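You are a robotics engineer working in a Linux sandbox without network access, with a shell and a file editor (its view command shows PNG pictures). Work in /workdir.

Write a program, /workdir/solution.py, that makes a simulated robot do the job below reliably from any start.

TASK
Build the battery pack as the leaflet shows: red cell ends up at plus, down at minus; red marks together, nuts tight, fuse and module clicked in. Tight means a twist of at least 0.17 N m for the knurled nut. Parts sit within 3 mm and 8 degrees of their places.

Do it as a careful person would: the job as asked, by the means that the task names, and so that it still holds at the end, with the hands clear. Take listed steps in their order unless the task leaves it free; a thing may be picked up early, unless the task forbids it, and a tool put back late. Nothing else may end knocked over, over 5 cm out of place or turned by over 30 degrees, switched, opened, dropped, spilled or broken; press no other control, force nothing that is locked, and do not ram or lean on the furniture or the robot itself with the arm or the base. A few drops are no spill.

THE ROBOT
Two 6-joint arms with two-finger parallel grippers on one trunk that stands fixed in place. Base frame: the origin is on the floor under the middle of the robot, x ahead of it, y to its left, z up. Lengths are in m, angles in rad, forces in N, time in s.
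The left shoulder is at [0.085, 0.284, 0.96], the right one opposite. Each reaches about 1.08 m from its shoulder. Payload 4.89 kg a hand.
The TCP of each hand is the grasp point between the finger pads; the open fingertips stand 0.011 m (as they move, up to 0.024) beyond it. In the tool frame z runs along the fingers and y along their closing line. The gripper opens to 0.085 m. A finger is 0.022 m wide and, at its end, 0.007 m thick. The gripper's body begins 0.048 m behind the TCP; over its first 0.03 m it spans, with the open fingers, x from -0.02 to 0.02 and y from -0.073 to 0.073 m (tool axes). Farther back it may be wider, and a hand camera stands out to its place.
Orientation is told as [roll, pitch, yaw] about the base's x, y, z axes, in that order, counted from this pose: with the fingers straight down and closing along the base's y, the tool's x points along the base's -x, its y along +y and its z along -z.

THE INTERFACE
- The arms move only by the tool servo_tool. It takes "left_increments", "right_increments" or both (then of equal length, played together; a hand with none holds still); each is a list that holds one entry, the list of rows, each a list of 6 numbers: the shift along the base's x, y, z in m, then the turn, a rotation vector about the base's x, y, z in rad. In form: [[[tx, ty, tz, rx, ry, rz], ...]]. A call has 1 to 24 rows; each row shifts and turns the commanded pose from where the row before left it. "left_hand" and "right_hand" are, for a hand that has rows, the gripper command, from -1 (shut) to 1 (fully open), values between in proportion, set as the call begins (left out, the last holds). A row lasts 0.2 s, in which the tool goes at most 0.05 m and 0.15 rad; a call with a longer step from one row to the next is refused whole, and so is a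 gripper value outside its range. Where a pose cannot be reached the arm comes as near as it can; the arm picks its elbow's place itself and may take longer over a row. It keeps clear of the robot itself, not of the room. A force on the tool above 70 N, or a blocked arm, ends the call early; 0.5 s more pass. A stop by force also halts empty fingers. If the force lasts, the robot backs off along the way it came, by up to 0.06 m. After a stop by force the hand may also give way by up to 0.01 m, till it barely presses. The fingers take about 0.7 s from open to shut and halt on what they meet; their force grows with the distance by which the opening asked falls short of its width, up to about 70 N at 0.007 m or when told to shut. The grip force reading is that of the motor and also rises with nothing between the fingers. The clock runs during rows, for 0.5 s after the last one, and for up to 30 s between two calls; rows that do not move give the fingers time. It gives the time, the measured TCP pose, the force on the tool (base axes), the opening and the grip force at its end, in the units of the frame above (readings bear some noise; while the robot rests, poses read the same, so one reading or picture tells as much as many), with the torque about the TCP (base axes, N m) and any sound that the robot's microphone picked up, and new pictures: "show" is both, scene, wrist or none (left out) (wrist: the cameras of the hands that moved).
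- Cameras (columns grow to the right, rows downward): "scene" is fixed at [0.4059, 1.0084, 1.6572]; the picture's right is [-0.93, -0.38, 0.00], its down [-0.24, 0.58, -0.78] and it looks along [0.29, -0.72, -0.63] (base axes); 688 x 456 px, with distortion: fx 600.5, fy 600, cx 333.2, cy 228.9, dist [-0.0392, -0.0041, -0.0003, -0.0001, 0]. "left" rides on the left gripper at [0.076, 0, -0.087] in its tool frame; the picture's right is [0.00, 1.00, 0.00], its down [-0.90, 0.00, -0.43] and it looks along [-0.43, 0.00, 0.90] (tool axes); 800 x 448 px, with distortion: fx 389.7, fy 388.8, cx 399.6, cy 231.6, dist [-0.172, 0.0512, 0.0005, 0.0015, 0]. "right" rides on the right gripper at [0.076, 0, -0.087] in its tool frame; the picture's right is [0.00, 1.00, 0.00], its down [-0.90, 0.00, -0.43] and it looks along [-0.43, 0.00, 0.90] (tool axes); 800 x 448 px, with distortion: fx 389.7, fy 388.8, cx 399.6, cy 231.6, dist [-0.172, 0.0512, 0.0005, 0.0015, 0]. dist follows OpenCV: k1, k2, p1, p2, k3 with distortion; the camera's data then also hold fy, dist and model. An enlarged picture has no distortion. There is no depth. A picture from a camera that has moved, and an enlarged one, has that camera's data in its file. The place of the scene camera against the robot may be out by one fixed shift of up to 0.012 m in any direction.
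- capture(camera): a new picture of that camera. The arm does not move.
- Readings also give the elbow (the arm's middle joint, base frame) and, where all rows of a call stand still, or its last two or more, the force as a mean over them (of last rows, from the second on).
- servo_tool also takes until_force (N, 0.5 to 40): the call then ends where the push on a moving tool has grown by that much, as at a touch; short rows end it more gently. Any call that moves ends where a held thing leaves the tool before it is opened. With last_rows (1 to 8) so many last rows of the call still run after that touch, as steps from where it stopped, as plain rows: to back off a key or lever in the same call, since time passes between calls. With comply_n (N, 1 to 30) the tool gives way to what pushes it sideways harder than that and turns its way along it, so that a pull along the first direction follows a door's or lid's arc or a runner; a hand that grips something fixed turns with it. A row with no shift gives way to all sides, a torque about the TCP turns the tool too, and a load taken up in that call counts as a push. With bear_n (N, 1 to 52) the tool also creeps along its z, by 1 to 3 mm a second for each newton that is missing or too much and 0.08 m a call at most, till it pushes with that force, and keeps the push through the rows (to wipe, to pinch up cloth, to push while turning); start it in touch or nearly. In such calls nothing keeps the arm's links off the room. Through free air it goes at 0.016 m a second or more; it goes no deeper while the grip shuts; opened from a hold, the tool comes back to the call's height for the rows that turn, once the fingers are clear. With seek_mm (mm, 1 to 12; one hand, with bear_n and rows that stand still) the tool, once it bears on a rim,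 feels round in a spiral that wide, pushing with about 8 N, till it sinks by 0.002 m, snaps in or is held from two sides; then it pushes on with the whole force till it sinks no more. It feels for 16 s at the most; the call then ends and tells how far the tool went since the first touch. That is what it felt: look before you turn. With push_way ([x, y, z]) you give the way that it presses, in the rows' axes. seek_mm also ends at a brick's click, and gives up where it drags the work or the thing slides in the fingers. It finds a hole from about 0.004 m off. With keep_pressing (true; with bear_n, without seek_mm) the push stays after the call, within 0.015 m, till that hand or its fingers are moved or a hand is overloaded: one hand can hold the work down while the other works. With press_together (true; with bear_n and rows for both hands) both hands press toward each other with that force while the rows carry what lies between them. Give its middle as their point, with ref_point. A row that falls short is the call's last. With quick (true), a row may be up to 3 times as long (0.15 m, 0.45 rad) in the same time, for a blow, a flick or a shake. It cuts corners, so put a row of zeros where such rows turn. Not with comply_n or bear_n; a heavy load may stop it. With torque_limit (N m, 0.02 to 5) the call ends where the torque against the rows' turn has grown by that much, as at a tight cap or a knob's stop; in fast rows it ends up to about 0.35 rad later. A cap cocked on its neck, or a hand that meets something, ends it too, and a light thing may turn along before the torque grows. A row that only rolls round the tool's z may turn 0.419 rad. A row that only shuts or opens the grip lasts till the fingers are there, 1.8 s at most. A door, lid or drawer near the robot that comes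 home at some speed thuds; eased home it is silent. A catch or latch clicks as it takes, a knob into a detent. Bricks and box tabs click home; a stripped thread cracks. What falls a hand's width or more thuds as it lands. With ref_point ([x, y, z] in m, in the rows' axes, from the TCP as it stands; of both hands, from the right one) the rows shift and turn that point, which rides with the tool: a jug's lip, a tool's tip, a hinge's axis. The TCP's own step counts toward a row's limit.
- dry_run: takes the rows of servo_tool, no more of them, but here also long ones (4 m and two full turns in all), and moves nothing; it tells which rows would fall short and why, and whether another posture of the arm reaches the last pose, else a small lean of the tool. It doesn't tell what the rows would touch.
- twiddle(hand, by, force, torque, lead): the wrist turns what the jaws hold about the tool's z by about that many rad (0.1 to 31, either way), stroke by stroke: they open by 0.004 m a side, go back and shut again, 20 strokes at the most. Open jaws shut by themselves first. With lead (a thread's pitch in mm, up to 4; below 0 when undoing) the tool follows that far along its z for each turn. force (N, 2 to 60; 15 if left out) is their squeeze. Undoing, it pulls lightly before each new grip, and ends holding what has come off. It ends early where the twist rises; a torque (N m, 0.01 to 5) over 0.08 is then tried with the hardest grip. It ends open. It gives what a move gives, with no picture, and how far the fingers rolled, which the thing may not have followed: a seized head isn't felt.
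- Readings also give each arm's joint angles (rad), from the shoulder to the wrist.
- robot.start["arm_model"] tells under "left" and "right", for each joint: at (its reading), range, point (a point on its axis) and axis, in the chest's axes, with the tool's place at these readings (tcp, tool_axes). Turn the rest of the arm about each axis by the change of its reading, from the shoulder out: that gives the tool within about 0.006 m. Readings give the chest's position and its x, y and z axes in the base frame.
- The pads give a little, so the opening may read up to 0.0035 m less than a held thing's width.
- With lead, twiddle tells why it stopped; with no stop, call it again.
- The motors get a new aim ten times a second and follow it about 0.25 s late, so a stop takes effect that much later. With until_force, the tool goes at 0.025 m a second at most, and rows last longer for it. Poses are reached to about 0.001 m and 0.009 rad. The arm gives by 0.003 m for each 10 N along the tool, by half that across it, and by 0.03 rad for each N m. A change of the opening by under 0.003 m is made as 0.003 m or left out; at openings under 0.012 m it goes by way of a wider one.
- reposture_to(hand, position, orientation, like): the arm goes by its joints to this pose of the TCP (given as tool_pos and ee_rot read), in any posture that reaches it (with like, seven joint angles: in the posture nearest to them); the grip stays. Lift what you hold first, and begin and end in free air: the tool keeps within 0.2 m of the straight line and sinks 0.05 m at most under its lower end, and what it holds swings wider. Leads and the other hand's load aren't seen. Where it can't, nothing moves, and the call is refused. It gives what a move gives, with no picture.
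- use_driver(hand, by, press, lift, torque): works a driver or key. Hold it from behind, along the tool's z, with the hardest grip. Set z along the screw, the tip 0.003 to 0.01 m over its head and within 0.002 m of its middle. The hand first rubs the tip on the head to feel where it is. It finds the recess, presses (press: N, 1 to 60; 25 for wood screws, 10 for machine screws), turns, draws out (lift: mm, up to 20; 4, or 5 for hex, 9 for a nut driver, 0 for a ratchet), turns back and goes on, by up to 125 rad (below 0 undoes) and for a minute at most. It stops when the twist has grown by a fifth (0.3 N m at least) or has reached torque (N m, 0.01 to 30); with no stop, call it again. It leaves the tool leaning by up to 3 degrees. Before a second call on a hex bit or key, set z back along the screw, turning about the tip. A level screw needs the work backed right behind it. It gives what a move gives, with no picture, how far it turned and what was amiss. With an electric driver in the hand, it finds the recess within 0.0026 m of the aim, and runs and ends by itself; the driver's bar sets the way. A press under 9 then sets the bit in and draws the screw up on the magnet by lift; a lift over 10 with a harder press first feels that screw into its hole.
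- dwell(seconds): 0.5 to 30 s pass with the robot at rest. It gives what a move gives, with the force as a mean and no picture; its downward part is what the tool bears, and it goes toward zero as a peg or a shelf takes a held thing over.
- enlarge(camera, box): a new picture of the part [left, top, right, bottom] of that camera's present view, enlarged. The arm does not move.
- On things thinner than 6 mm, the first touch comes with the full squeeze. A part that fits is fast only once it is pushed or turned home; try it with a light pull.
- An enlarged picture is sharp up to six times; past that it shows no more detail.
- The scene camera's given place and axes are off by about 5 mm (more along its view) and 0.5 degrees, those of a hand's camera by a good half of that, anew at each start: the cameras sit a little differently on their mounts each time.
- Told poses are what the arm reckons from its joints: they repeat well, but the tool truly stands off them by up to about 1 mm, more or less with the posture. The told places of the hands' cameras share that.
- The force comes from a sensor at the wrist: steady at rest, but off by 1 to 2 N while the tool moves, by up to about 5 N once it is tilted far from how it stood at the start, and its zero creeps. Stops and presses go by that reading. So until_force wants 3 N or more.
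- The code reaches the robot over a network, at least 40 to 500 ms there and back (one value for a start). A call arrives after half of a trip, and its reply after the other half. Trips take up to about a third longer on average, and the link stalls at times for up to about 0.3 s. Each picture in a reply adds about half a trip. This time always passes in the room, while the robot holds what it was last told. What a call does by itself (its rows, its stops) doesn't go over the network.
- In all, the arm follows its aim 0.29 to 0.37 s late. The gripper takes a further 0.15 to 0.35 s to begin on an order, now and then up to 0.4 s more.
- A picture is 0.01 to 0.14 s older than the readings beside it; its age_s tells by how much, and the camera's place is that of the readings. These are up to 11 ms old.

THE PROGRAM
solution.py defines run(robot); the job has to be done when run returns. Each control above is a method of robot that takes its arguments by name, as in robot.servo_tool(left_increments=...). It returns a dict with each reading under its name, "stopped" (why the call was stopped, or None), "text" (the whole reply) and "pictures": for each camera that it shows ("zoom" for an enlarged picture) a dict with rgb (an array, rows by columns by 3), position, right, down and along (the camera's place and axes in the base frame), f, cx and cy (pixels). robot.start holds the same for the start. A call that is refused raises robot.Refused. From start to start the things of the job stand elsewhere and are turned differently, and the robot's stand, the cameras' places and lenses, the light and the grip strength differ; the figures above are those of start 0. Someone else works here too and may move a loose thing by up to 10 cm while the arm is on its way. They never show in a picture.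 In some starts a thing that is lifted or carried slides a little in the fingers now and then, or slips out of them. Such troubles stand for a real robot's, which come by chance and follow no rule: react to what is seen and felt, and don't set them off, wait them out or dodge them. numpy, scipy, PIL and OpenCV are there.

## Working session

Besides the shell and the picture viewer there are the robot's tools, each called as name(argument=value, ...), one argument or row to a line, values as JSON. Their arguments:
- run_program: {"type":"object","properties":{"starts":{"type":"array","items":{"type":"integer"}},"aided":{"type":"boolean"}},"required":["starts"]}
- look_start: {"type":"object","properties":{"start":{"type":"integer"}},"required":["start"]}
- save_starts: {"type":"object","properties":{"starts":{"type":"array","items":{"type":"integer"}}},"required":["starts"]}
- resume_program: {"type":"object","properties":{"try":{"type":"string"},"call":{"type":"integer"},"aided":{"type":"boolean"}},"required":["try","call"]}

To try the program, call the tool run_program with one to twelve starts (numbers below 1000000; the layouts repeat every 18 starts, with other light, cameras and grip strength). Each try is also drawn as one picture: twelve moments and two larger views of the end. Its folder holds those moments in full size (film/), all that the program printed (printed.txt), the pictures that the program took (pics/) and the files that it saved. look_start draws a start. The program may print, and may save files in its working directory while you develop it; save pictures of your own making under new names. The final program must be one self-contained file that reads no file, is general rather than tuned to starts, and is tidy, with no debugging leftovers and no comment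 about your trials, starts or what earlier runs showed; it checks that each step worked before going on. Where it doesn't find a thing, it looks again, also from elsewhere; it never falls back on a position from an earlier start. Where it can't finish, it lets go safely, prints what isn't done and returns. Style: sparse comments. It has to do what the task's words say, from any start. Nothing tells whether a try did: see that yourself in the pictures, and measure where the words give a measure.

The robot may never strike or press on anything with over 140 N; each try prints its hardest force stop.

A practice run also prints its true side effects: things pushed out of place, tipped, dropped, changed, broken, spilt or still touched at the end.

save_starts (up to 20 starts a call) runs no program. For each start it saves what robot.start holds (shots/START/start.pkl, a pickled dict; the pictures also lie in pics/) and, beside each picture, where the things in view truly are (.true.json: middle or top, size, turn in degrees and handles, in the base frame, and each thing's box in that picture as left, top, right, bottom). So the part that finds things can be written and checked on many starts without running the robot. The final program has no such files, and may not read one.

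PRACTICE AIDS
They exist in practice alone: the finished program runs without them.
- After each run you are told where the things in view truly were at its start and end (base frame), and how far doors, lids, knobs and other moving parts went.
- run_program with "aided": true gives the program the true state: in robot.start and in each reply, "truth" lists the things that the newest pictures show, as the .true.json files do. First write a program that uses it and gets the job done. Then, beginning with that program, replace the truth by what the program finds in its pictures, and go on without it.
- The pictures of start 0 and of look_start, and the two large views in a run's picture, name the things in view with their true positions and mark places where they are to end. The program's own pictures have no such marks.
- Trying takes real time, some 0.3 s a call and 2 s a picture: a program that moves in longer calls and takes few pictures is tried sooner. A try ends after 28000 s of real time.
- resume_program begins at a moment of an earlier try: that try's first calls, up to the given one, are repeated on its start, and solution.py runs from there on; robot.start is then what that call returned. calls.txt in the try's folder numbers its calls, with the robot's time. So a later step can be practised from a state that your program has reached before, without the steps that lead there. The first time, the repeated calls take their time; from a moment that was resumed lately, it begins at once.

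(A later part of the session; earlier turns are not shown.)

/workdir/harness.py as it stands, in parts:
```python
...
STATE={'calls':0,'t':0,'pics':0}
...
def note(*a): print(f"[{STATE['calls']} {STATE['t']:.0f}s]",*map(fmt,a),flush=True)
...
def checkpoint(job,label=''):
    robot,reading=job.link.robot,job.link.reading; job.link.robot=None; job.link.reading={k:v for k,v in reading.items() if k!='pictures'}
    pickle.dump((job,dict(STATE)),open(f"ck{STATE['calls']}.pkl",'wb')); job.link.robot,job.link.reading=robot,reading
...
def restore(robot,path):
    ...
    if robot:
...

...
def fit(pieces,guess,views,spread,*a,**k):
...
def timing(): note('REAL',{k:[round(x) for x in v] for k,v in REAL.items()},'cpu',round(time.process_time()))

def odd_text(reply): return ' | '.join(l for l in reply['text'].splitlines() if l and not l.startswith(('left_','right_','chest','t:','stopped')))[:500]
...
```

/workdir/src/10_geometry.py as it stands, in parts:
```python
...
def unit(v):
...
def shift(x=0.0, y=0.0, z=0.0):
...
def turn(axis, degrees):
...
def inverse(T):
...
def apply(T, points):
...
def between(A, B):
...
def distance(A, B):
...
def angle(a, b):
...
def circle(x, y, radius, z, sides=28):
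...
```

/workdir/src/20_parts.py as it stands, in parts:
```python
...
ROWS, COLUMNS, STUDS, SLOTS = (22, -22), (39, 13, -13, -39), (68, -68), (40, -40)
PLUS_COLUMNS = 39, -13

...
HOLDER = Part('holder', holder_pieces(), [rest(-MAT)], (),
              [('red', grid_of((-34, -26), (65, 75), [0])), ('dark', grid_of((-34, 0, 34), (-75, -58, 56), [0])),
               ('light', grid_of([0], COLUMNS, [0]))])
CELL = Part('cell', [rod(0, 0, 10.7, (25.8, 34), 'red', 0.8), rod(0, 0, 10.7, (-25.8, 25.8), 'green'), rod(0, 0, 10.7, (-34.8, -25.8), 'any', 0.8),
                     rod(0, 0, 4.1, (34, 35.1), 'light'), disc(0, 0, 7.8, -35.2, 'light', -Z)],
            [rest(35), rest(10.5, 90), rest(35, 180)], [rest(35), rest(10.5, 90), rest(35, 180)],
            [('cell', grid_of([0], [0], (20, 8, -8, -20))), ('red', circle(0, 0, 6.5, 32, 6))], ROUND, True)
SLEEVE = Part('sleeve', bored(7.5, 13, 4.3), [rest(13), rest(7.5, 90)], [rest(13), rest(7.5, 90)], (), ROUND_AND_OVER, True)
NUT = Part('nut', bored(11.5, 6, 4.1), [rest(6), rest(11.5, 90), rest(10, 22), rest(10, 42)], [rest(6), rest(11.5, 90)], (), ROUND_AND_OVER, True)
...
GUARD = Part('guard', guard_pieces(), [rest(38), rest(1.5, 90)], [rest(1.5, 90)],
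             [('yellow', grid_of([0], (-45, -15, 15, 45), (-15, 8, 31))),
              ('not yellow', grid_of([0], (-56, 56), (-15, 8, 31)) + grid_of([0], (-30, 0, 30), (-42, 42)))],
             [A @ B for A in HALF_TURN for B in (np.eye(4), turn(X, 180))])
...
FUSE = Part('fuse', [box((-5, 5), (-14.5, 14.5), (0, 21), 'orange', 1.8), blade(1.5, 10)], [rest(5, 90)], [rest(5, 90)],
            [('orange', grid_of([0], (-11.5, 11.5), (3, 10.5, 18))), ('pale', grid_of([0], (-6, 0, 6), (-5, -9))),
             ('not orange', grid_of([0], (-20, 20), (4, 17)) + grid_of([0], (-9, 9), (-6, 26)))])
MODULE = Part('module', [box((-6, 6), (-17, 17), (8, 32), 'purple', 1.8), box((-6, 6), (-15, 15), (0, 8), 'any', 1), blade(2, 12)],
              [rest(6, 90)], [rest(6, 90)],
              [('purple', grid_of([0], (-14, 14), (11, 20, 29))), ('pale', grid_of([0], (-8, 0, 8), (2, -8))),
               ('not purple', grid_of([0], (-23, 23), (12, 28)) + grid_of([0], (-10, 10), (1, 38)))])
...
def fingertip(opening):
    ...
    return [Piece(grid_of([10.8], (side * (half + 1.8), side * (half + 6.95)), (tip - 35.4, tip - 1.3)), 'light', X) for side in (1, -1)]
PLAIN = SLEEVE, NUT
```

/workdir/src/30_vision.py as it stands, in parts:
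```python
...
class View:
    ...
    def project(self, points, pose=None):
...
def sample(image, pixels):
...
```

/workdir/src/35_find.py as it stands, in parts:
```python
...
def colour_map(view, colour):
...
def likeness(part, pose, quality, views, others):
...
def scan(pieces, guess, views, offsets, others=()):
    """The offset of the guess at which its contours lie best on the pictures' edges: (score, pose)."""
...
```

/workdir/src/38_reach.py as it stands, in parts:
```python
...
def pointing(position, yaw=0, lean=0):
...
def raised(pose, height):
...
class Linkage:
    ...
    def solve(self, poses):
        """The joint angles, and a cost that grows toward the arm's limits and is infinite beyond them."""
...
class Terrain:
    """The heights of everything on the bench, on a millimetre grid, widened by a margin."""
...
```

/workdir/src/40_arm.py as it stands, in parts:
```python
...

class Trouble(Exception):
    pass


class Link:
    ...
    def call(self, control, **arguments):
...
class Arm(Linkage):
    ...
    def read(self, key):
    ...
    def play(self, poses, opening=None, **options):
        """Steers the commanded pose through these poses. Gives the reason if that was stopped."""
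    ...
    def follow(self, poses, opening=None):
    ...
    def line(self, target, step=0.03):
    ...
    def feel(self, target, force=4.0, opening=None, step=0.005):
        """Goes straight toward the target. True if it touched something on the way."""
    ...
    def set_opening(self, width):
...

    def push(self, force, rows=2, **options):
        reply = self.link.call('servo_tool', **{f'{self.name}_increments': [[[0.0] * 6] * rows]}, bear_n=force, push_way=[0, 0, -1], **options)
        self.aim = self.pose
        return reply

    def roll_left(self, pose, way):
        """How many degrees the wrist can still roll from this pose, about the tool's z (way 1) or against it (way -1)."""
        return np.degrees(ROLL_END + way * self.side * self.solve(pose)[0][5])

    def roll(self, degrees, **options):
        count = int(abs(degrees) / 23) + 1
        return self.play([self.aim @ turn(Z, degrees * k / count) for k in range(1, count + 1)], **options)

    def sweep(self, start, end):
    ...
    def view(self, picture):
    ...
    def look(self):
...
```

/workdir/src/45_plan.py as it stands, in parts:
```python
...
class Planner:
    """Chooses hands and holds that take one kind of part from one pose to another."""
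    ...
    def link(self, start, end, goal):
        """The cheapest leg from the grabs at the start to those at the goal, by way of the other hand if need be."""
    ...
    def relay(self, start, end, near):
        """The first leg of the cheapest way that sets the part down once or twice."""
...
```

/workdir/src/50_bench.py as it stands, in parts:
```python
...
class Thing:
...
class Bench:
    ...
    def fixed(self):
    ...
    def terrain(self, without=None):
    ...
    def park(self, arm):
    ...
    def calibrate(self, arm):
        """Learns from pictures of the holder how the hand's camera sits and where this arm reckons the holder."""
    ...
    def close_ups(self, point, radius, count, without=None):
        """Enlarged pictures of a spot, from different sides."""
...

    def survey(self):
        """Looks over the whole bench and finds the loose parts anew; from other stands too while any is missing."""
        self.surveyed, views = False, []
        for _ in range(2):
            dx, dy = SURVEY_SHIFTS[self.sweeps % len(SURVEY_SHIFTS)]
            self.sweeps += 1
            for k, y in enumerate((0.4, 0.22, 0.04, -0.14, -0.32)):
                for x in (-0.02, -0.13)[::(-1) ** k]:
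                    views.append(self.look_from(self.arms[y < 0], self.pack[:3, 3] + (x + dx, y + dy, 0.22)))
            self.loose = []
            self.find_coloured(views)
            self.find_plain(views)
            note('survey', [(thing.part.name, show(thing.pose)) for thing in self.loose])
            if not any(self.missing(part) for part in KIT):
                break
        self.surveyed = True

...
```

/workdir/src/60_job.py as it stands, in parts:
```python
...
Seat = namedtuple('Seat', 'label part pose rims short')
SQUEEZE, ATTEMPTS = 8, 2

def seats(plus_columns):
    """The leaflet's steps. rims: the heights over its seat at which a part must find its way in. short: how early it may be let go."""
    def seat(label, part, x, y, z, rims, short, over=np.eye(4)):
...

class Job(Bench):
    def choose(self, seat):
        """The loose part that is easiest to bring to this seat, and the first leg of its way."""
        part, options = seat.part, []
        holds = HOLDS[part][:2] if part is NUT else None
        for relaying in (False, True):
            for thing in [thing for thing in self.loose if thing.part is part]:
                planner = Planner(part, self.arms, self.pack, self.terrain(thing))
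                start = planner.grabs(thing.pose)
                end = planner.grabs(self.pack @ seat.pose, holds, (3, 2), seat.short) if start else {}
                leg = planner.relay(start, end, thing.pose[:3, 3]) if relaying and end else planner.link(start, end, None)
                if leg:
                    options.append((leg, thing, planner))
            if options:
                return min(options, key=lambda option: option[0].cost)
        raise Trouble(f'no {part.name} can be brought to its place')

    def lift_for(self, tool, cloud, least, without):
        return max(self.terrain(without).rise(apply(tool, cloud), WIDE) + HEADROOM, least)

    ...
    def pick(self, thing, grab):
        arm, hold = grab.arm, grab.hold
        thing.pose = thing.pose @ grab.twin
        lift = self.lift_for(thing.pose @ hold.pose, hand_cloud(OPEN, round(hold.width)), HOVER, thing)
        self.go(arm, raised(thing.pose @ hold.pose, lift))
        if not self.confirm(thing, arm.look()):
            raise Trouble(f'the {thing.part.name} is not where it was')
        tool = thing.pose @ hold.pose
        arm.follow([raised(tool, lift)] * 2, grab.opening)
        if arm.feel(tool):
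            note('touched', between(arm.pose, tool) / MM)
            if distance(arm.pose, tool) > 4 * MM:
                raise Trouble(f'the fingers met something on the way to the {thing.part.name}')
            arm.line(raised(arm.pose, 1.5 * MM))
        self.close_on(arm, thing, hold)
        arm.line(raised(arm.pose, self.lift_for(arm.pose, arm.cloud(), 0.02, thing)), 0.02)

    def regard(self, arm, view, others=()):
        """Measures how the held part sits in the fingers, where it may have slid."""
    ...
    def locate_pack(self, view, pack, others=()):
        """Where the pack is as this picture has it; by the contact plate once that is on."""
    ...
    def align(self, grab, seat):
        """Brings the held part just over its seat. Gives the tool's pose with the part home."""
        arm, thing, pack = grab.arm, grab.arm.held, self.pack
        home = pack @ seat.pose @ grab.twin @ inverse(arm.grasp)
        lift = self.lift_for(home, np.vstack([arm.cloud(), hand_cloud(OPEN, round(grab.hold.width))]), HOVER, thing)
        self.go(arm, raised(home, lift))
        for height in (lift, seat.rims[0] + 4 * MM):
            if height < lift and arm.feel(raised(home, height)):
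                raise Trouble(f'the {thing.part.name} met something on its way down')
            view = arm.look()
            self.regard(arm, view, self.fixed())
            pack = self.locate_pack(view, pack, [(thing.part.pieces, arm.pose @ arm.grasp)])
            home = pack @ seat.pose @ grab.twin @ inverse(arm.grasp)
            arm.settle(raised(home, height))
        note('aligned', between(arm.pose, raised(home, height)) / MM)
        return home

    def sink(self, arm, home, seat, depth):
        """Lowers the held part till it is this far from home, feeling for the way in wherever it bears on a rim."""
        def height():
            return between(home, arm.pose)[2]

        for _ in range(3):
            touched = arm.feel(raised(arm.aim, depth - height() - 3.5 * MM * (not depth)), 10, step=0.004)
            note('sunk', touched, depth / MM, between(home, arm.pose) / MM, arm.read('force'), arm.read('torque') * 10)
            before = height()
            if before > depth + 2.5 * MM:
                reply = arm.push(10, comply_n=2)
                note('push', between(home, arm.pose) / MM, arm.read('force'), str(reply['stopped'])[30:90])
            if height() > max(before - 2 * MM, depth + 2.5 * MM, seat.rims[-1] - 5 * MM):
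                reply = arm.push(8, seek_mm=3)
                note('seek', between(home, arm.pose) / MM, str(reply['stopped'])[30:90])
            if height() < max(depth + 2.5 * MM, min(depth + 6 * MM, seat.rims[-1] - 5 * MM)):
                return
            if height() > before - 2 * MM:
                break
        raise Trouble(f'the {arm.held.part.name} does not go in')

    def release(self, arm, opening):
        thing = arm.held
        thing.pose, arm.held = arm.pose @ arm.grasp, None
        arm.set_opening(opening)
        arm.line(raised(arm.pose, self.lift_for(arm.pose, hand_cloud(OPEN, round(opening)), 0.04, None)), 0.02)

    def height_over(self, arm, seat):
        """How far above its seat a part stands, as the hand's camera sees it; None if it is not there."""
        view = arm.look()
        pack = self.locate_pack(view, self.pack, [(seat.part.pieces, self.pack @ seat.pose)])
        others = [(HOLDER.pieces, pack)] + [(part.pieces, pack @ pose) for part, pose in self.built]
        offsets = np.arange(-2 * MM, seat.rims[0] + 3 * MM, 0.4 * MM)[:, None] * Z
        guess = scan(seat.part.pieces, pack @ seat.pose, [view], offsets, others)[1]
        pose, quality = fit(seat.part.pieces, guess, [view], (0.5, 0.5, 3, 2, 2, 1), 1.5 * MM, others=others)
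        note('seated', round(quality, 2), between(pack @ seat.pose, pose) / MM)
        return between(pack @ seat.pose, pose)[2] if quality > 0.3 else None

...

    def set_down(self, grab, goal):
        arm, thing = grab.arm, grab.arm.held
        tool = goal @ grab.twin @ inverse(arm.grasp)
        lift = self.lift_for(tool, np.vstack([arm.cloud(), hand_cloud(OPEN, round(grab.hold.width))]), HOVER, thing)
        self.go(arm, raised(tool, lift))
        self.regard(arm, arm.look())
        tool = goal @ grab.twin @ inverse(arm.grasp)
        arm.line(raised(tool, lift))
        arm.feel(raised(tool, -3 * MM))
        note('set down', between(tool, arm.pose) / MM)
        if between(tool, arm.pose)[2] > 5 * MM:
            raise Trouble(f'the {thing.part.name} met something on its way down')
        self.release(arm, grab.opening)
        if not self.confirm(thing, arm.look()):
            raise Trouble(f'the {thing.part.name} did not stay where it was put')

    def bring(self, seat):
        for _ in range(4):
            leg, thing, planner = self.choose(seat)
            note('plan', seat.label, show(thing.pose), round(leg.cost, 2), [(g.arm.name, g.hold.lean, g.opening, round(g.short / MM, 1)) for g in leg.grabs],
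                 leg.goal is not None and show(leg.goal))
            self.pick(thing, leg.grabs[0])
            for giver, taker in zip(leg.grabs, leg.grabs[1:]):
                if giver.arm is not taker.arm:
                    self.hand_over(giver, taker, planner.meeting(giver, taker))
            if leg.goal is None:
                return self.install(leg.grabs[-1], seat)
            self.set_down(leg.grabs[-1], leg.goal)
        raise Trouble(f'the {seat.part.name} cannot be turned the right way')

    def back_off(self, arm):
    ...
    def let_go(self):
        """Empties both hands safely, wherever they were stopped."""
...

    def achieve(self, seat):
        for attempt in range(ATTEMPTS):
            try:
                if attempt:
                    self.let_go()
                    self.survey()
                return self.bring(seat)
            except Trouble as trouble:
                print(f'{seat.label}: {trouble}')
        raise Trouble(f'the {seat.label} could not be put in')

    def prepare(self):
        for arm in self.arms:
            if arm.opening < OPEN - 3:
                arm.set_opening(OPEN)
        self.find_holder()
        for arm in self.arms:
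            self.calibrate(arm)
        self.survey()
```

```bash
cd /workdir && python3 - <<'E'
p='src/40_arm.py'; s=open(p).read()
a=s.index("    def push("); b=s.index("    def roll_left(")
s=s[:a]+'''    def push(self, force, rows=2, **options):
        """Bears down with this force and eases off again. Gives the pose under load and what was heard."""
        reply = self.link.call('servo_tool', **{f'{self.name}_increments': [[[0.0] * 6] * rows]}, bear_n=force, push_way=[0, 0, -1], **options)
        note('  push', self.read('force'), reply.get('heard'), str(reply['stopped'])[30:90])
        loaded, way = self.pose, self.pose[:3, 2]
        self.aim = loaded
        if (excess := self.read('force')[2] - 3) > 3:
            self.play([shift(*excess * GIVE * (Z + way * way[2]))  @ loaded] * 2)
            self.aim = self.pose
            note('  eased', between(loaded, self.pose) / MM, self.read('force'))
        return loaded, reply.get('heard')

'''.replace("way[2]))  @","way[2])) @")+s[b:]
s=s.replace('''    def roll(self, degrees, **options):
        count = int(abs(degrees) / 23) + 1
        return self.play([self.aim @ turn(Z, degrees * k / count) for k in range(1, count + 1)], **options)
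''','''    def roll(self, way, opening=None, **options):
        """Sets the fingers, then rolls the wrist as far as it goes."""
        degrees = way * self.roll_left(self.aim, way)
        return self.play([self.aim @ turn(Z, a) for a in np.linspace(0, degrees, int(abs(degrees) / 23) + 2)], opening, **options)
''')
s=s.replace('''class Trouble(Exception):''','''GIVE = 0.15 * MM  # per newton across the tool; twice that along it


class Trouble(Exception):''')
open(p,'w').write(s)

p='src/60_job.py'; s=open(p).read()
s=s.replace("SQUEEZE, ATTEMPTS = 8, 2","SQUEEZE, ATTEMPTS = 8, 6\nSEATED, NUT_TORQUE, PLUG_FORCE = 2.2 * MM, 0.25, 50")
a=s.index("    def choose("); b=s.index("    def lift_for(")
s=s[:a]+'''    def endings(self, planner, seat):
        """The grabs that suit the seat. A nut is tipped a little where no upright hand reaches its stud."""
        goal = self.pack @ seat.pose
        if seat.part is not NUT:
            return planner.grabs(goal, None, (3, 2), seat.short)
        outward = min((goal[:3, 3] - arm.base for arm in self.arms), key=np.linalg.norm)
        for tilt in (0, 3, 4.5, 6):
            tip = turn(unit(np.cross(outward, Z)), tilt)
            grabs = {key: grab._replace(twin=tip @ grab.twin) for key, grab in planner.grabs(goal @ tip, HOLDS[NUT][:2], (3, 2), seat.short).items()
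                     if grab.arm.solve(raised(goal @ tip @ grab.twin @ grab.hold.pose, HOVER))[1] < 2}
            if grabs:
                break
        return grabs

    def choose(self, seat, things):
        """Of these loose parts the one that is easiest to bring to the seat, and the first leg of its way."""
        options = []
        for relaying in (False, True):
            for thing in things:
                planner = Planner(seat.part, self.arms, self.pack, self.terrain(thing))
                start = planner.grabs(thing.pose, short=seat.short * (distance(thing.pose, self.pack @ seat.pose) < 0.015))
                end = self.endings(planner, seat) if start else {}
                leg = planner.relay(start, end, thing.pose[:3, 3]) if relaying and end else planner.link(start, end, None)
                if leg:
                    options.append((leg, thing, planner))
            if options:
                return min(options, key=lambda option: option[0].cost)
        raise Trouble(f'no {seat.part.name} can be brought to its place')

'''+s[b:]
s=s.replace("        tool = thing.pose @ hold.pose\n        arm.follow([raised(tool, lift)] * 2, grab.opening)","        tool = raised(thing.pose @ hold.pose, grab.short)\n        arm.follow([raised(tool, lift - grab.short)] * 2, grab.opening)")

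a=s.index("    def sink("); b=s.index("    def release(")
s=s[:a]+'''    def sink(self, arm, home, seat, depth):
        """Lowers the held part till it is this far from home, feeling for the way in wherever it bears on a rim."""
        past_rims = seat.rims[-1] - 5 * MM
        for _ in range(3):
            touched = arm.feel(raised(arm.aim, depth - between(home, arm.pose)[2] - 3.5 * MM * (not depth)), 10, step=0.004)
            note('sunk', touched, depth / MM, between(home, arm.pose) / MM, arm.read('force'), arm.read('torque') * 10)
            height = before = between(home, arm.pose)[2]
            if height > depth + 2.5 * MM:
                height = between(home, arm.push(10, comply_n=2)[0])[2]
            if height > max(before - 2 * MM, depth + 2.5 * MM, past_rims):
                height = between(home, arm.push(8, seek_mm=3)[0])[2]
                note('seek', between(home, arm.pose) / MM)
            if height < max(depth + 2.5 * MM, min(depth + 6 * MM, past_rims)):
                return
            if height > before - 2 * MM:
                break
        raise Trouble(f'the {arm.held.part.name} does not go in')

'''+s[b:]

a=s.index("    def height_over("); b=s.index("    def set_down(")
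s=s[:a]+'''    def sighting(self, seat, views):
        """The pose of the part on or over its seat, in the pack's frame; None if the pictures do not show it there."""
        part = seat.part
        pack = self.locate_pack(views[0], self.pack, [(part.pieces, self.pack @ seat.pose)])
        others = [(HOLDER.pieces, pack)] + [(built.pieces, pack @ pose) for built, pose in self.built]
        offsets = np.arange(-1.2 * MM, seat.rims[0] + 3 * MM, 0.4 * MM)[:, None] * Z
        pose = scan(part.pieces, pack @ seat.pose, views, offsets, others)[1]
        if part is CELL:
            top = pose[:3, 3] + circle(0, 0, 7.5, 34) * MM
            red_up = np.mean([sample(colour_map(view, 'red'), view.project(top)).mean() for view in views]) > 0.3
            pose = pose if red_up == (pose[2, 2] > 0) else pose @ FLIPPED
        pose, quality = fit(part.pieces, pose, views, (0.5, 0.5, 3, 2, 2, 1), 1.5 * MM, others=others)
        worth = likeness(part, pose, quality, views, others)
        note('seated', round(quality, 2), round(worth, 2), between(pack @ seat.pose, pose) / MM)
        return inverse(pack) @ pose if worth > (0.45 if part.probes else 0.33) else None

    def inspect(self, seat):
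        """Like sighting, from several sides."""
        place = self.pack @ seat.pose
        self.looming = [(seat.part.pieces, raised(place, seat.rims[0]))]
        try:
            views = self.close_ups(place[:3, 3] + 0.02 * Z, 0.09, 2)
        finally:
            self.looming = []
        return next((pose for view in views if (pose := self.sighting(seat, [view])) is not None), None)

    def press(self, seat, force):
        """Presses a part down with the shut fingertips. Gives how far above its seat it stays."""
        top = apply(self.pack, np.r_[seat.pose[:2, 3], apply(seat.pose, seat.part.cloud)[:, 2].max()])
        stands = []
        for arm, yaw, lean in itertools.product(self.arms, range(0, 360, 90), (0, 8, -8, 16, -16)):
            tool = pointing(top, yaw, lean) @ shift(-8 * MM * np.sign(lean) * -1, 0, -fingertip(0))
            stands.append((arm.solve(raised(tool, HOVER))[1] + abs(lean) / 8 + 5 * distance(arm.pose, tool)
                           + np.linalg.norm(between(arm.pose, tool)[3:]) / 10, arm, tool))
        _, arm, tool = min(stands, key=lambda stand: stand[0])
        self.go(arm, raised(tool, HOVER))
        arm.set_opening(0)
        arm.feel(raised(tool, -3 * MM), 5)
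        note('press touch', between(tool, arm.pose) / MM, arm.read('force'))
        loaded, _ = arm.push(force, 2 + force // 5, comply_n=2)
        note('pressed', between(tool, loaded) / MM)
        arm.line(raised(tool, HOVER), 0.02)
        return between(tool, loaded)[2]

    def run_down(self, arm, grip):
        """Turns the nut that has just met its stud most of the way down, in long strokes."""
        width = arm.hold.width
        arm.feel(raised(arm.aim, -6 * MM), 4, step=0.003)
        arm.line(raised(arm.pose, -1.5 * MM))
        for stroke in range(5):
            stopped = arm.roll(1, width - 3 if stroke else None, torque_limit=0.1)
            note('stroke', between(grip, arm.pose)[:3] / MM, arm.read('force'), arm.read('torque') * 1000, arm.opening, arm.read('grasp_force'), stopped)
            if arm.opening < width - 2:
                raise Trouble('the nut is not on its stud')
            arm.held = None
            arm.roll(-1, width + 5)
            arm.follow([raised(grip, 1.5 * MM), grip])
            if stopped:
                break

    def tighten(self, arm, grip):
        for _ in range(6):
            reply = arm.link.call('twiddle', hand=arm.name, by=9, torque=NUT_TORQUE, lead=1.0)
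            arm.aim = arm.pose
            note('twiddle', between(grip, arm.pose)[:3] / MM, arm.opening, reply['stopped'], odd_text(reply))
            if reply['stopped']:
                break
            arm.line(shift(*between(arm.aim, grip)[:3]) @ arm.aim)
        arm.line(raised(arm.pose, HOVER), 0.02)
        if 'torque asked' not in str(reply['stopped']):
            raise Trouble('the nut does not come tight')

    def retighten(self, seat):
        grabs = self.endings(Planner(NUT, self.arms, self.pack, self.terrain()), seat)
        if not grabs:
            raise Trouble('the nut is out of reach')
        grab = min(grabs.values(), key=lambda grab: grab.cost)
        arm, place = grab.arm, raised(seat.pose, NUT_GRIP) @ grab.twin @ grab.hold.pose
        self.go(arm, raised(self.pack @ place, HOVER - NUT_GRIP))
        grip = self.locate_pack(arm.look(), self.pack) @ place
        if arm.feel(grip, opening=grab.hold.width + 8):
            raise Trouble('the fingers met something on the way to the nut')
        self.tighten(arm, grip)

    def install(self, grab, seat):
        arm, thing, width = grab.arm, grab.arm.held, grab.hold.width
        if seat.part is NUT:
            wound = turn(Z, -arm.roll_left(self.pack @ seat.pose @ grab.twin @ grab.hold.pose, -1))
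            grab = grab._replace(twin=grab.twin @ grab.hold.pose @ wound @ inverse(grab.hold.pose))
        home = self.align(grab, seat)
        if seat.part is NUT:
            self.sink(arm, home, seat, 5.3 * MM)
            grip = raised(home @ arm.grasp @ grab.hold.pose, NUT_GRIP)
            self.run_down(arm, grip)
            self.tighten(arm, grip)
        elif seat.part in PLUGS:
            self.sink(arm, home, seat, 7.5 * MM)
            loaded, heard = arm.push(PLUG_FORCE, 12, comply_n=3)
            note('plugged', between(home, loaded) / MM, heard)
            if between(home, loaded)[2] > 5 * MM and not heard:
                raise Trouble(f'the {seat.part.name} does not go in')
            self.clicked = bool(heard)
            self.release(arm, width + 4)
        else:
            self.sink(arm, home, seat, grab.short)
            self.release(arm, grab.opening)
        self.loose.remove(thing)
        return arm

'''.replace("-8 * MM * np.sign(lean) * -1","-8 * MM * np.sign(lean)")+s[b:]

a=s.index("    def bring("); b=s.index("            note('plan'")
s=s[:a]+'''    def bring(self, seat, things):
        """Takes one of these parts to the seat, setting it down on the way if need be. Gives the arm that did so."""
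        for _ in range(4):
            leg, thing, planner = self.choose(seat, things)
'''+s[b:]
s=s.replace("            self.set_down(leg.grabs[-1], leg.goal)\n","            self.set_down(leg.grabs[-1], leg.goal)\n            things = [thing]\n")

a=s.index("    def achieve("); b=s.index("    def prepare(")
s=s[:a]+'''    def is_home(self, seat, pose):
        """Whether the part seen at this pose sits as it should, after a press if it stands high or cannot be judged by eye."""
        if pose[2, 2] * seat.pose[2, 2] < 0:
            return False
        height = pose[2, 3] - seat.pose[2, 3]
        unsure = seat.part is GUARD or seat.part in PLUGS and not self.clicked
        if seat.part not in PLAIN and (unsure or height > SEATED):
            height = self.press(seat, PLUG_FORCE if seat.part in PLUGS else 12)
        return height < SEATED

    def attempt(self, seat, again):
        stray = None
        if again:
            self.let_go()
            self.clicked = False
            stray = self.inspect(seat)
            if stray is not None and seat.part is NUT:
                self.retighten(seat)
                stray = self.inspect(seat)
            if stray is not None and self.is_home(seat, stray):
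                self.surveyed = False
                return
        if stray is not None:
            self.loose.append(Thing(seat.part, self.pack @ stray))
            things = self.loose[-1:]
        else:
            if again or not self.surveyed:
                self.survey()
            things = [thing for thing in self.loose if thing.part is seat.part]
        pose = self.sighting(seat, [self.bring(seat, things).look()])
        if pose is None:
            pose = self.inspect(seat)
        if pose is None or not self.is_home(seat, pose):
            raise Trouble(f'the {seat.part.name} does not sit in its place')

    def achieve(self, seat):
        for count in range(ATTEMPTS):
            try:
                self.attempt(seat, count > 0)
                return self.built.append((seat.part, seat.pose))
            except Trouble as trouble:
                print(f'{seat.label}: {trouble}')
        raise Trouble(f'the {seat.label} could not be put in')

'''+s[b:]
s=s.replace("SEATED, NUT_TORQUE, PLUG_FORCE = 2.2 * MM, 0.25, 50","SEATED, NUT_GRIP, NUT_TORQUE, PLUG_FORCE = 2.2 * MM, 2.5 * MM, 0.25, 50")
s=s.replace("class Job(Bench):\n","class Job(Bench):\n    clicked = False\n\n")
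open(p,'w').write(s)
p='src/20_parts.py'; s=open(p).read()
s=s.replace("PLAIN = SLEEVE, NUT\n","PLAIN, PLUGS = (SLEEVE, NUT), (FUSE, MODULE)\n")
open(p,'w').write(s)
E
python3 - <<'E'
import sys; sys.path.insert(0,'/workdir')
from harness import *
for lean in (16,-16):
    t=pointing((0,0,0),0,lean)@shift(-8*MM*np.sign(lean),0,-fingertip(0))
    print(lean,apply(t,np.array([[-.011,0,fingertip(0)],[.011,0,fingertip(0)]]))/MM)
E
```

```text
16 [[18.3  0.   5.2]
 [-2.9  0.  -0.8]]
-16 [[  2.9   0.   -0.8]
 [-18.3   0.    5.2]]
```

```bash
cd /workdir && python3 - <<'E'
p='src/60_job.py'; s=open(p).read()
a=s.index("    def inspect("); b=s.index("    def press(")
s=s[:a]+'''    def inspect(self, seat):
        """Like sighting, from other sides."""
        looming = Thing(seat.part, raised(self.pack @ seat.pose, seat.rims[0]))
        self.loose.append(looming)
        views = self.close_ups(apply(self.pack, seat.pose[:3, 3]) + 0.02 * Z, 0.09, 2, looming)
        self.loose.remove(looming)
        return next((pose for view in views if (pose := self.sighting(seat, view)) is not None), None)

'''+s[b:]
s=s.replace('''    def sighting(self, seat, views):
        """The pose of the part on or over its seat, in the pack's frame; None if the pictures do not show it there."""
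        part = seat.part
        pack = self.locate_pack(views[0], self.pack''','''    def sighting(self, seat, view):
        """The pose of the part on or over its seat, in the pack's frame; None if the picture does not show it there."""
        part, views = seat.part, [view]
        pack = self.locate_pack(view, self.pack''')
s=s.replace("red_up = np.mean([sample(colour_map(view, 'red'), view.project(top)).mean() for view in views]) > 0.3","red_up = sample(colour_map(view, 'red'), view.project(top)).mean() > 0.3")
s=s.replace('''        arm.line(raised(arm.pose, -1.5 * MM))
        for stroke''','''        arm.line(raised(arm.pose, -1.5 * MM))
        arm.held = None
        for stroke''').replace('''                raise Trouble('the nut is not on its stud')
            arm.held = None
''','''                raise Trouble('the nut is not on its stud')
''')
s=s.replace('''            self.regard(arm, view, self.fixed())
''','''            self.regard(arm, view, self.fixed())
            if thing.part is NUT:
                square = inverse(grab.hold.pose)
                if angle(arm.grasp[:3, 2], square[:3, 2]) > 6:
                    raise Trouble('the nut sits askew in the fingers')
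                arm.grasp = shift(*(arm.grasp - square)[:3, 3]) @ square
''')
a=s.index("    def attempt("); b=s.index("    def prepare(")
s=s[:a]+'''    def attempt(self, seat, again):
        strays = []
        if again:
            self.let_go()
            self.surveyed = self.clicked = False
            pose = self.inspect(seat) if self.visited else None
            if pose is not None and seat.part is NUT:
                self.retighten(seat)
                pose = self.inspect(seat)
            if pose is not None and self.is_home(seat, pose):
                return
            strays = [] if pose is None else [Thing(seat.part, self.pack @ pose)]
        if not self.surveyed:
            self.survey(strays)
        arm = self.bring(seat, strays or [thing for thing in self.loose if thing.part is seat.part])
        pose = self.sighting(seat, arm.look())
        if pose is None:
            pose = self.inspect(seat)
        if pose is None or not self.is_home(seat, pose):
            raise Trouble(f'the {seat.part.name} does not sit in its place')

    def achieve(self, seat):
        self.visited = False
        for count in range(ATTEMPTS):
            try:
                self.attempt(seat, count > 0)
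                self.built.append((seat.part, seat.pose))
                return
            except Trouble as trouble:
                print(f'{seat.label}: {trouble}')
        raise Trouble(f'the {seat.label} could not be put in')

'''+s[b:]
s=s.replace("    clicked = False\n","    clicked = visited = False\n")
s=s.replace("        home = self.align(grab, seat)\n","        self.visited = True\n        home = self.align(grab, seat)\n")
s=s.replace("self.endings(Planner(NUT, self.arms, self.pack, self.terrain()), seat)","self.endings(Planner(NUT, self.arms, self.pack, Terrain(self.pack, self.fixed())), seat)")
s=s.replace('''            self.calibrate(arm)
        self.survey()''','''            self.calibrate(arm)

    def withdraw(self):
        for _ in range(3):
            try:
                self.let_go()
                for arm in self.arms:
                    self.park(arm)
                return
            except Trouble as trouble:
                print(f'clearing the hands: {trouble}')


def run(robot):
    job = Job(robot)
    try:
        job.prepare()
        for seat in seats(job.plus_columns):
            job.achieve(seat)
    except Trouble as trouble:
        print(f'Giving up: {trouble}.')
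    job.withdraw()
    undone = [seat.label for seat in seats(job.plus_columns)[len(job.built):]]
    print('Not done: ' + '; '.join(undone) + '.' if undone else 'The battery pack is built.')''')
open(p,'w').write(s)
p='src/50_bench.py'; s=open(p).read()
s=s.replace("    def survey(self):","    def survey(self, known=()):").replace("            self.loose = []\n            self.find_coloured","            self.loose = list(known)\n            self.find_coloured")
open(p,'w').write(s)
E
sed -i 's/^PLUS_COLUMNS = 39, -13/PLUS_COLUMNS = 39, -13/' src/20_parts.py
cat > solution.py <<'E'
import sys; sys.path.insert(0,'/workdir')
from harness import *
def run(robot):
    job=restore(robot,'/workdir/runs/016_start9/ck179.pkl'); STATE['zoom']=False
    try:
        S=seats(job.plus_columns)
        for seat in S[-2:]+S[-4:-3]:
            job.achieve(seat); checkpoint(job)
        job.withdraw()
    except Trouble as e: note('TROUBLE',e)
    finally: timing()
E
python3 -c "import harness"
```

```text
(no output)
```

resume_program(
  try="016_start9",
  call=179,
)

```text
start 9: the program ran to its end; ended at 520 s after 76 calls; force stops 0; side effects: none; picture: runs/018_start9/film.png
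truly, at the start (base frame, m): battery cell middle [0.65, 0.29, 0.785], turned -115.0 degrees; battery cell middle [0.65, 0.235, 0.785], turned -90.0 degrees; battery cell middle [0.65, 0.18, 0.785], turned -65.0 degrees; battery cell middle [0.618, 0.028, 0.785], turned 158.0 degrees; battery cell middle [0.71, 0.29, 0.785], turned -90.0 degrees; battery cell middle [0.71, 0.235, 0.785], turned -65.0 degrees; battery cell middle [0.71, 0.18, 0.785], turned -115.0 degrees; battery cell middle [0.702, 0.085, 0.785], turned -45.0 degrees; nylon sleeve middle [0.807, 0.277, 0.763], turned 59.0 degrees; side guard middle [0.861, -0.195, 0.788], turned -90.0 degrees; nylon sleeve middle [0.697, 0.337, 0.763], turned -147.0 degrees; side guard middle [0.861, -0.325, 0.788], turned -90.0 degrees; cell spacer middle [0.785, -0.26, 0.768], turned -90.0 degrees; contact plate middle [0.668, -0.26, 0.768], turned -90.0 degrees; knurled nut middle [0.607, 0.237, 0.756], turned 159.0 degrees; knurled nut middle [0.779, 0.346, 0.756], turned -70.0 degrees
truly, at the end (base frame, m): battery cell middle [0.65, 0.29, 0.785], turned -115.0 degrees; battery cell middle [0.65, 0.235, 0.785], turned -90.0 degrees; battery cell middle [0.65, 0.18, 0.785], turned -65.0 degrees; battery cell middle [0.618, 0.028, 0.785], turned 158.0 degrees; battery cell middle [0.71, 0.29, 0.785], turned -90.0 degrees; battery cell middle [0.71, 0.235, 0.785], turned -65.0 degrees; battery cell middle [0.71, 0.18, 0.785], turned -115.0 degrees; battery cell middle [0.702, 0.085, 0.785], turned -45.0 degrees; nylon sleeve middle [0.781, -0.098, 0.791], turned 28.0 degrees; side guard middle [0.741, -0.03, 0.789], turned -90.0 degrees; cell spacer middle [0.781, -0.031, 0.814], turned -90.0 degrees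; contact plate middle [0.78, -0.03, 0.834], turned -90.0 degrees; knurled nut middle [0.607, 0.237, 0.756], turned 159.0 degrees; knurled nut middle [0.779, 0.346, 0.756], turned -70.0 degrees; blade fuse middle [0.78, -0.009, 0.848], turned 90.0 degrees; balance module middle [0.83, 0.174, 0.756], turned 145.0 degrees
  3.   0.7 -1.2]
[193 384s] sunk False 7.50 [-0.1  0.1 10.4 -3.9 -5.7  0.7] [-1.   1.7  5.9] [-0.9  0.7 -0.3]
[194 385s]   push [-1.5  1.5  9. ] None 
[195 387s]   eased [ 0.1 -0.1  0.   3.5  4.   2. ] [-0.2  1.4  5.6]
[196 390s] SOUND {'heard': 'snap'}
[196 390s]   push [-2.3  2.2 50.1] snap 
[197 392s]   eased [-1.   0.   0.1 -1.7 -0.  -0.1] [ 5.1 -1.2 29.8]
[197 392s] plugged [ -0.9  -0.1  -0.3 -16.  -48.6   2.3] snap
fuse: the left arm fell short
[205 406s] pack 0.93 [ 0.1  0.3  0.   0.  -0.  -0.3]
[205 406s] seated 0.65 0.53 [ 0.  -0.  -0.5  0.3  1.  -0. ]
[208 415s] press touch [-0.6 -0.   0.6 -2.   2.  -3.2] [0.2 0.  1. ]
[209 418s]   push [-2.5 -0.2 49.1] None 
[210 420s]   eased [-1.2  0.2  0.2  2.  10.  -1. ] [ 2.7 -4.3 26.5]
[210 420s] pressed [ -0.1  -0.3  -0.6  -2.  -19.   -2.2]
fuse: the left arm fell short
[216 431s] pack 0.98 [ 0.3  0.4  0.1 -0.  -0.   0.1]
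[216 431s] seated 1.00 1.00 [ 0.  -0.   0.6  0.8  0.3  0. ]
[219 440s] press touch [-0.2  0.6 -0.1 -2.   2.   2. ] [0.4 0.1 0.9]
[220 443s]   push [ 0.8  0.7 49.2] None 
[221 445s]   eased [-0.5  0.   0.3  3.   8.   0.1] [ 2.2 -3.  26.9]
[221 445s] pressed [ -0.8   0.7  -0.7 -10.  -22.    1.9]
fuse: the left arm fell short
[227 456s] pack 0.93 [ 0.2  0.2 -0.   0.  -0.  -0.6]
[227 456s] seated 0.67 0.52 [ 0.  -0.  -0.7  0.6  1.1 -0. ]
[230 464s] press touch [ 0.7  0.3 -0.3 -0.  -3.  -3.2] [ 0.4 -0.3  1. ]
[231 467s]   push [-1.2 -1.8 49.3] None 
[232 469s]   eased [-0.5  0.   0.2  3.   9.  -1. ] [ 2.6 -3.7 27.1]
[232 469s] pressed [  0.7   0.4  -0.7  -7.  -16.   -0.1]
fuse: the left arm fell short
[238 481s] pack 0.97 [ 0.6  0.5  0.  -0.   0.   0.2]
[238 481s] seated 1.00 0.99 [ 0.  -0.   1.   0.6  2.5 -0.3]
[241 489s] press touch [ 0.7  0.4 -0.  -2.   4.   0. ] [ 0.2 -0.2  1. ]
[242 493s]   push [-0.7  0.5 49.1] None 
[243 494s]   eased [-0.8 -0.1  0.1  4.   7.   0. ] [ 2.6 -0.9 26.8]
[243 494s] pressed [  0.3   0.5  -0.4  -7.  -16.   -0.1]
fuse: the left arm fell short
[249 505s] pack 0.91 [ 0.4  0.4 -0.   0.  -0.  -0.2]
[249 505s] seated 0.69 0.54 [ 0.  -0.  -0.4  0.5  1.5 -0.2]
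[252 513s] press touch [ 0.1 -0.  -0.2 -3.   0.  -2.2] [ 0.6 -0.2  1.3]
[253 517s]   push [-0.3  0.1 49.2] None 
[254 518s]   eased [-1.1  0.   0.2  3.  10.  -1. ] [ 2.3 -2.1 25.3]
[254 518s] pressed [ -0.3  -0.1  -0.6  -0.  -19.   -1.2]
fuse: the left arm fell short
[255 520s] TROUBLE the fuse could not be put in
[255 520s] REAL {'servo_tool': [63, 328, 171], 'capture': [3, 3, 0], 'enlarge': [10, 9, 0]} cpu 8
```

```bash
cd /workdir && python3 - <<'E'
p='src/40_arm.py'; s=open(p).read()
a=s.index("    def push("); b=s.index("    def roll_left(")
s=s[:a]+'''    def bear(self, force, rows, **options):
        reply = self.link.call('servo_tool', **{f'{self.name}_increments': [[[0.0] * 6] * rows]}, bear_n=force, push_way=[0, 0, -1], **options)
        note('  bear', force, between(self.aim, self.pose) / MM, self.read('force'), reply.get('heard'), str(reply['stopped'])[30:90])
        self.aim = self.pose
        return reply.get('heard')

    def push(self, force, rows=2, **options):
        """Bears down with this force and eases off again. Gives the pose under load and what was heard."""
        heard, loaded = self.bear(force, rows, **options), self.pose
        for _ in range(3):
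            if self.read('force')[2] < 8:
                break
            self.bear(4, rows, comply_n=2)
        return loaded, heard

'''+s[b:]
s=s.replace("GIVE = 0.15 * MM  # per newton across the tool; twice that along it\n\n\n","")
open(p,'w').write(s)
p='src/60_job.py'; s=open(p).read()
s=s.replace("(0.45 if part.probes else 0.33)","(0.4 if part.probes else 0.33)")
open(p,'w').write(s)
E
python3 -c "import harness"
```

```text
(no output)
```

resume_program(
  try="016_start9",
  call=179,
)

```text
start 9: the program ran to its end; ended at 600 s after 91 calls; force stops 0; side effects: none; picture: runs/019_start9/film.png
truly, at the start (base frame, m): battery cell middle [0.65, 0.29, 0.785], turned -115.0 degrees; battery cell middle [0.65, 0.235, 0.785], turned -90.0 degrees; battery cell middle [0.65, 0.18, 0.785], turned -65.0 degrees; battery cell middle [0.618, 0.028, 0.785], turned 158.0 degrees; battery cell middle [0.71, 0.29, 0.785], turned -90.0 degrees; battery cell middle [0.71, 0.235, 0.785], turned -65.0 degrees; battery cell middle [0.71, 0.18, 0.785], turned -115.0 degrees; battery cell middle [0.702, 0.085, 0.785], turned -45.0 degrees; nylon sleeve middle [0.807, 0.277, 0.763], turned 59.0 degrees; side guard middle [0.861, -0.195, 0.788], turned -90.0 degrees; nylon sleeve middle [0.697, 0.337, 0.763], turned -147.0 degrees; side guard middle [0.861, -0.325, 0.788], turned -90.0 degrees; cell spacer middle [0.785, -0.26, 0.768], turned -90.0 degrees; contact plate middle [0.668, -0.26, 0.768], turned -90.0 degrees; knurled nut middle [0.607, 0.237, 0.756], turned 159.0 degrees; knurled nut middle [0.779, 0.346, 0.756], turned -70.0 degrees
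truly, at the end (base frame, m): battery cell middle [0.65, 0.29, 0.785], turned -115.0 degrees; battery cell middle [0.65, 0.235, 0.785], turned -90.0 degrees; battery cell middle [0.65, 0.18, 0.785], turned -65.0 degrees; battery cell middle [0.618, 0.028, 0.785], turned 158.0 degrees; battery cell middle [0.71, 0.29, 0.785], turned -90.0 degrees; battery cell middle [0.71, 0.235, 0.785], turned -65.0 degrees; battery cell middle [0.71, 0.18, 0.785], turned -115.0 degrees; battery cell middle [0.702, 0.085, 0.785], turned -45.0 degrees; nylon sleeve middle [0.78, -0.099, 0.791], turned 28.0 degrees; side guard middle [0.739, -0.031, 0.789], turned -90.0 degrees; nylon sleeve middle [0.78, 0.037, 0.791], turned -118.0 degrees; cell spacer middle [0.78, -0.031, 0.814], turned -90.0 degrees; contact plate middle [0.779, -0.031, 0.834], turned -90.0 degrees; knurled nut middle [0.78, 0.037, 0.835], turned 61.0 degrees; knurled nut middle [0.779, 0.346, 0.756], turned -70.0 degrees; blade fuse middle [0.779, -0.01, 0.849], turned 90.0 degrees
  0.4 -2.7]
[214 426s] plan module 0.8498,0.1696,0.7555/90/90 1.42 ((left 30 48 0.00) (left 30 40 4.90)) False
[216 429s] confirm module 0.82 [ 0.3 -0.1  0.  -0.5  1.   2.2]
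[219 437s] closed 34.10 59.5 [ 1.2  1.6 -0.4]
[222 445s]   steady 0.59 [-0.7 -0.4  0.  -0.2  3.   0.1] slid 0.46 [ -4.5   0.    9.3   0.  -36.8  -0.1]
[222 445s] pack 0.95 [ 0.1  1.  -0.1  0.   0.  -0.4]
[226 452s]   steady 0.70 [ 0.4  0.4  0.1 -0.1  0.5 -0.1] slid 0.80 [ 0.7  0.4 -0.   0.  36.6 -0.2]
[226 452s] pack 0.93 [-0.3  1.  -0.2  0.   0.  -0.4]
[227 454s] aligned [ 0.  -0.2  0.7  1.8 -2.9 -0.8]
[228 456s] sunk False 7.50 [-0.   0.6  9.3 -1.8 -1.1  0.8] [0.3 0.9 4.5] [-0.6  0.1 -0.1]
[229 459s] SOUND {'heard': 'snap'}
[229 459s]   bear 50 [  0.3  -0.5 -13.1   1.9 -85.4   5. ] [-2.4  3.5 48.6] snap 
[230 463s]   bear 4 [ 1.4  0.3  1.3 -4.3 52.  -5.8] [1.4 0.4 5. ] None 
[230 463s] plugged [  0.3  -0.3  -4.8   1.  -85.1   5.3] snap
[233 466s] pack 0.93 [-0.7  1.   0.   0.1  0.  -1.1]
[233 466s] seated 0.63 0.43 [-0.  -0.1  0.5  2.4 -0.2  0.6]
[233 466s] CHECKPOINT 
[233 466s] plan nut at y 68 0.6068,0.2368,0.7555/0/0 0.18 ((left 0 37 0.00) (left 0 29 0.00)) False
[235 471s] confirm nut 0.82 [-0.2 -0.   0.  -1.3 -2.1  0.1]
[238 479s] closed 22.80 52.2 [0.5 0.  0.7]
[241 487s]   steady 0.37 [-0.4  0.8 -0.1  0.1  0.4 -0. ] slid 0.41 [  -7.3    0.4    8.7    0.2 -209.7    0. ]
[241 487s] pack 0.95 [-0.7 -0.1  0.1 -0.  -0.  -1.2]
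[245 494s]   steady 0.86 [ 0.3  0.4 -0.3 -0.   0.4  0. ] slid 0.80 [  0.4   0.4  -0.2   0.2 -79.1  -0. ]
[245 494s] pack 0.95 [-0.6 -0.1  0.2 -0.1 -0.  -1.9]
[247 498s] aligned [-0.6 -0.1 -0.1  4.9 -0.1  1.8]
[248 500s] sunk False 5.30 [ 0.   0.1  5.9 -2.8 -0.3 -1.8] [-1.4  0.7  0.2] [0.2 0.3 0. ]
[251 506s] stroke [0.7 1.  1.4] [ 0.8 -0.7  2.8] [160. 110.  30.] 22.30 50.4 None
[254 518s] stroke [ 0.4  0.3 -0.7] [ 0.4 -1.4 -1.6] [110.  40.   0.] 22.80 14.0 None
[257 530s] stroke [ 0.4  0.2 -0.8] [1.4 2.3 0.3] [50. 90. 20.] 22.80 13.2 None
[260 542s] stroke [ 0.5  0.1 -0.6] [2.  2.5 0.1] [-20. -30.  10.] 22.10 13.2 None
[263 554s] stroke [ 0.1 -0.3 -0.3] [ 0.4 -1.7  0.2] [140.  60.  10.] 22.80 17.4 None
[266 591s] twiddle [0.5 0.2 0.2] 32.90 the twist at the wrist rose to the torque asked for fingers rolled: 7.54 | strokes: 4
[268 593s] pack 0.84 [-0.9 -0.5  0.1 -0.  -0.  -0.5]
[268 593s] seated 0.44 0.44 [ 0.  -0.  -0.4 -0.1  0.1 -0. ]
[268 593s] CHECKPOINT 
[270 600s] REAL {'servo_tool': [75, 433, 221], 'capture': [15, 14, 0], 'twiddle': [1, 87, 30]} cpu 12
```

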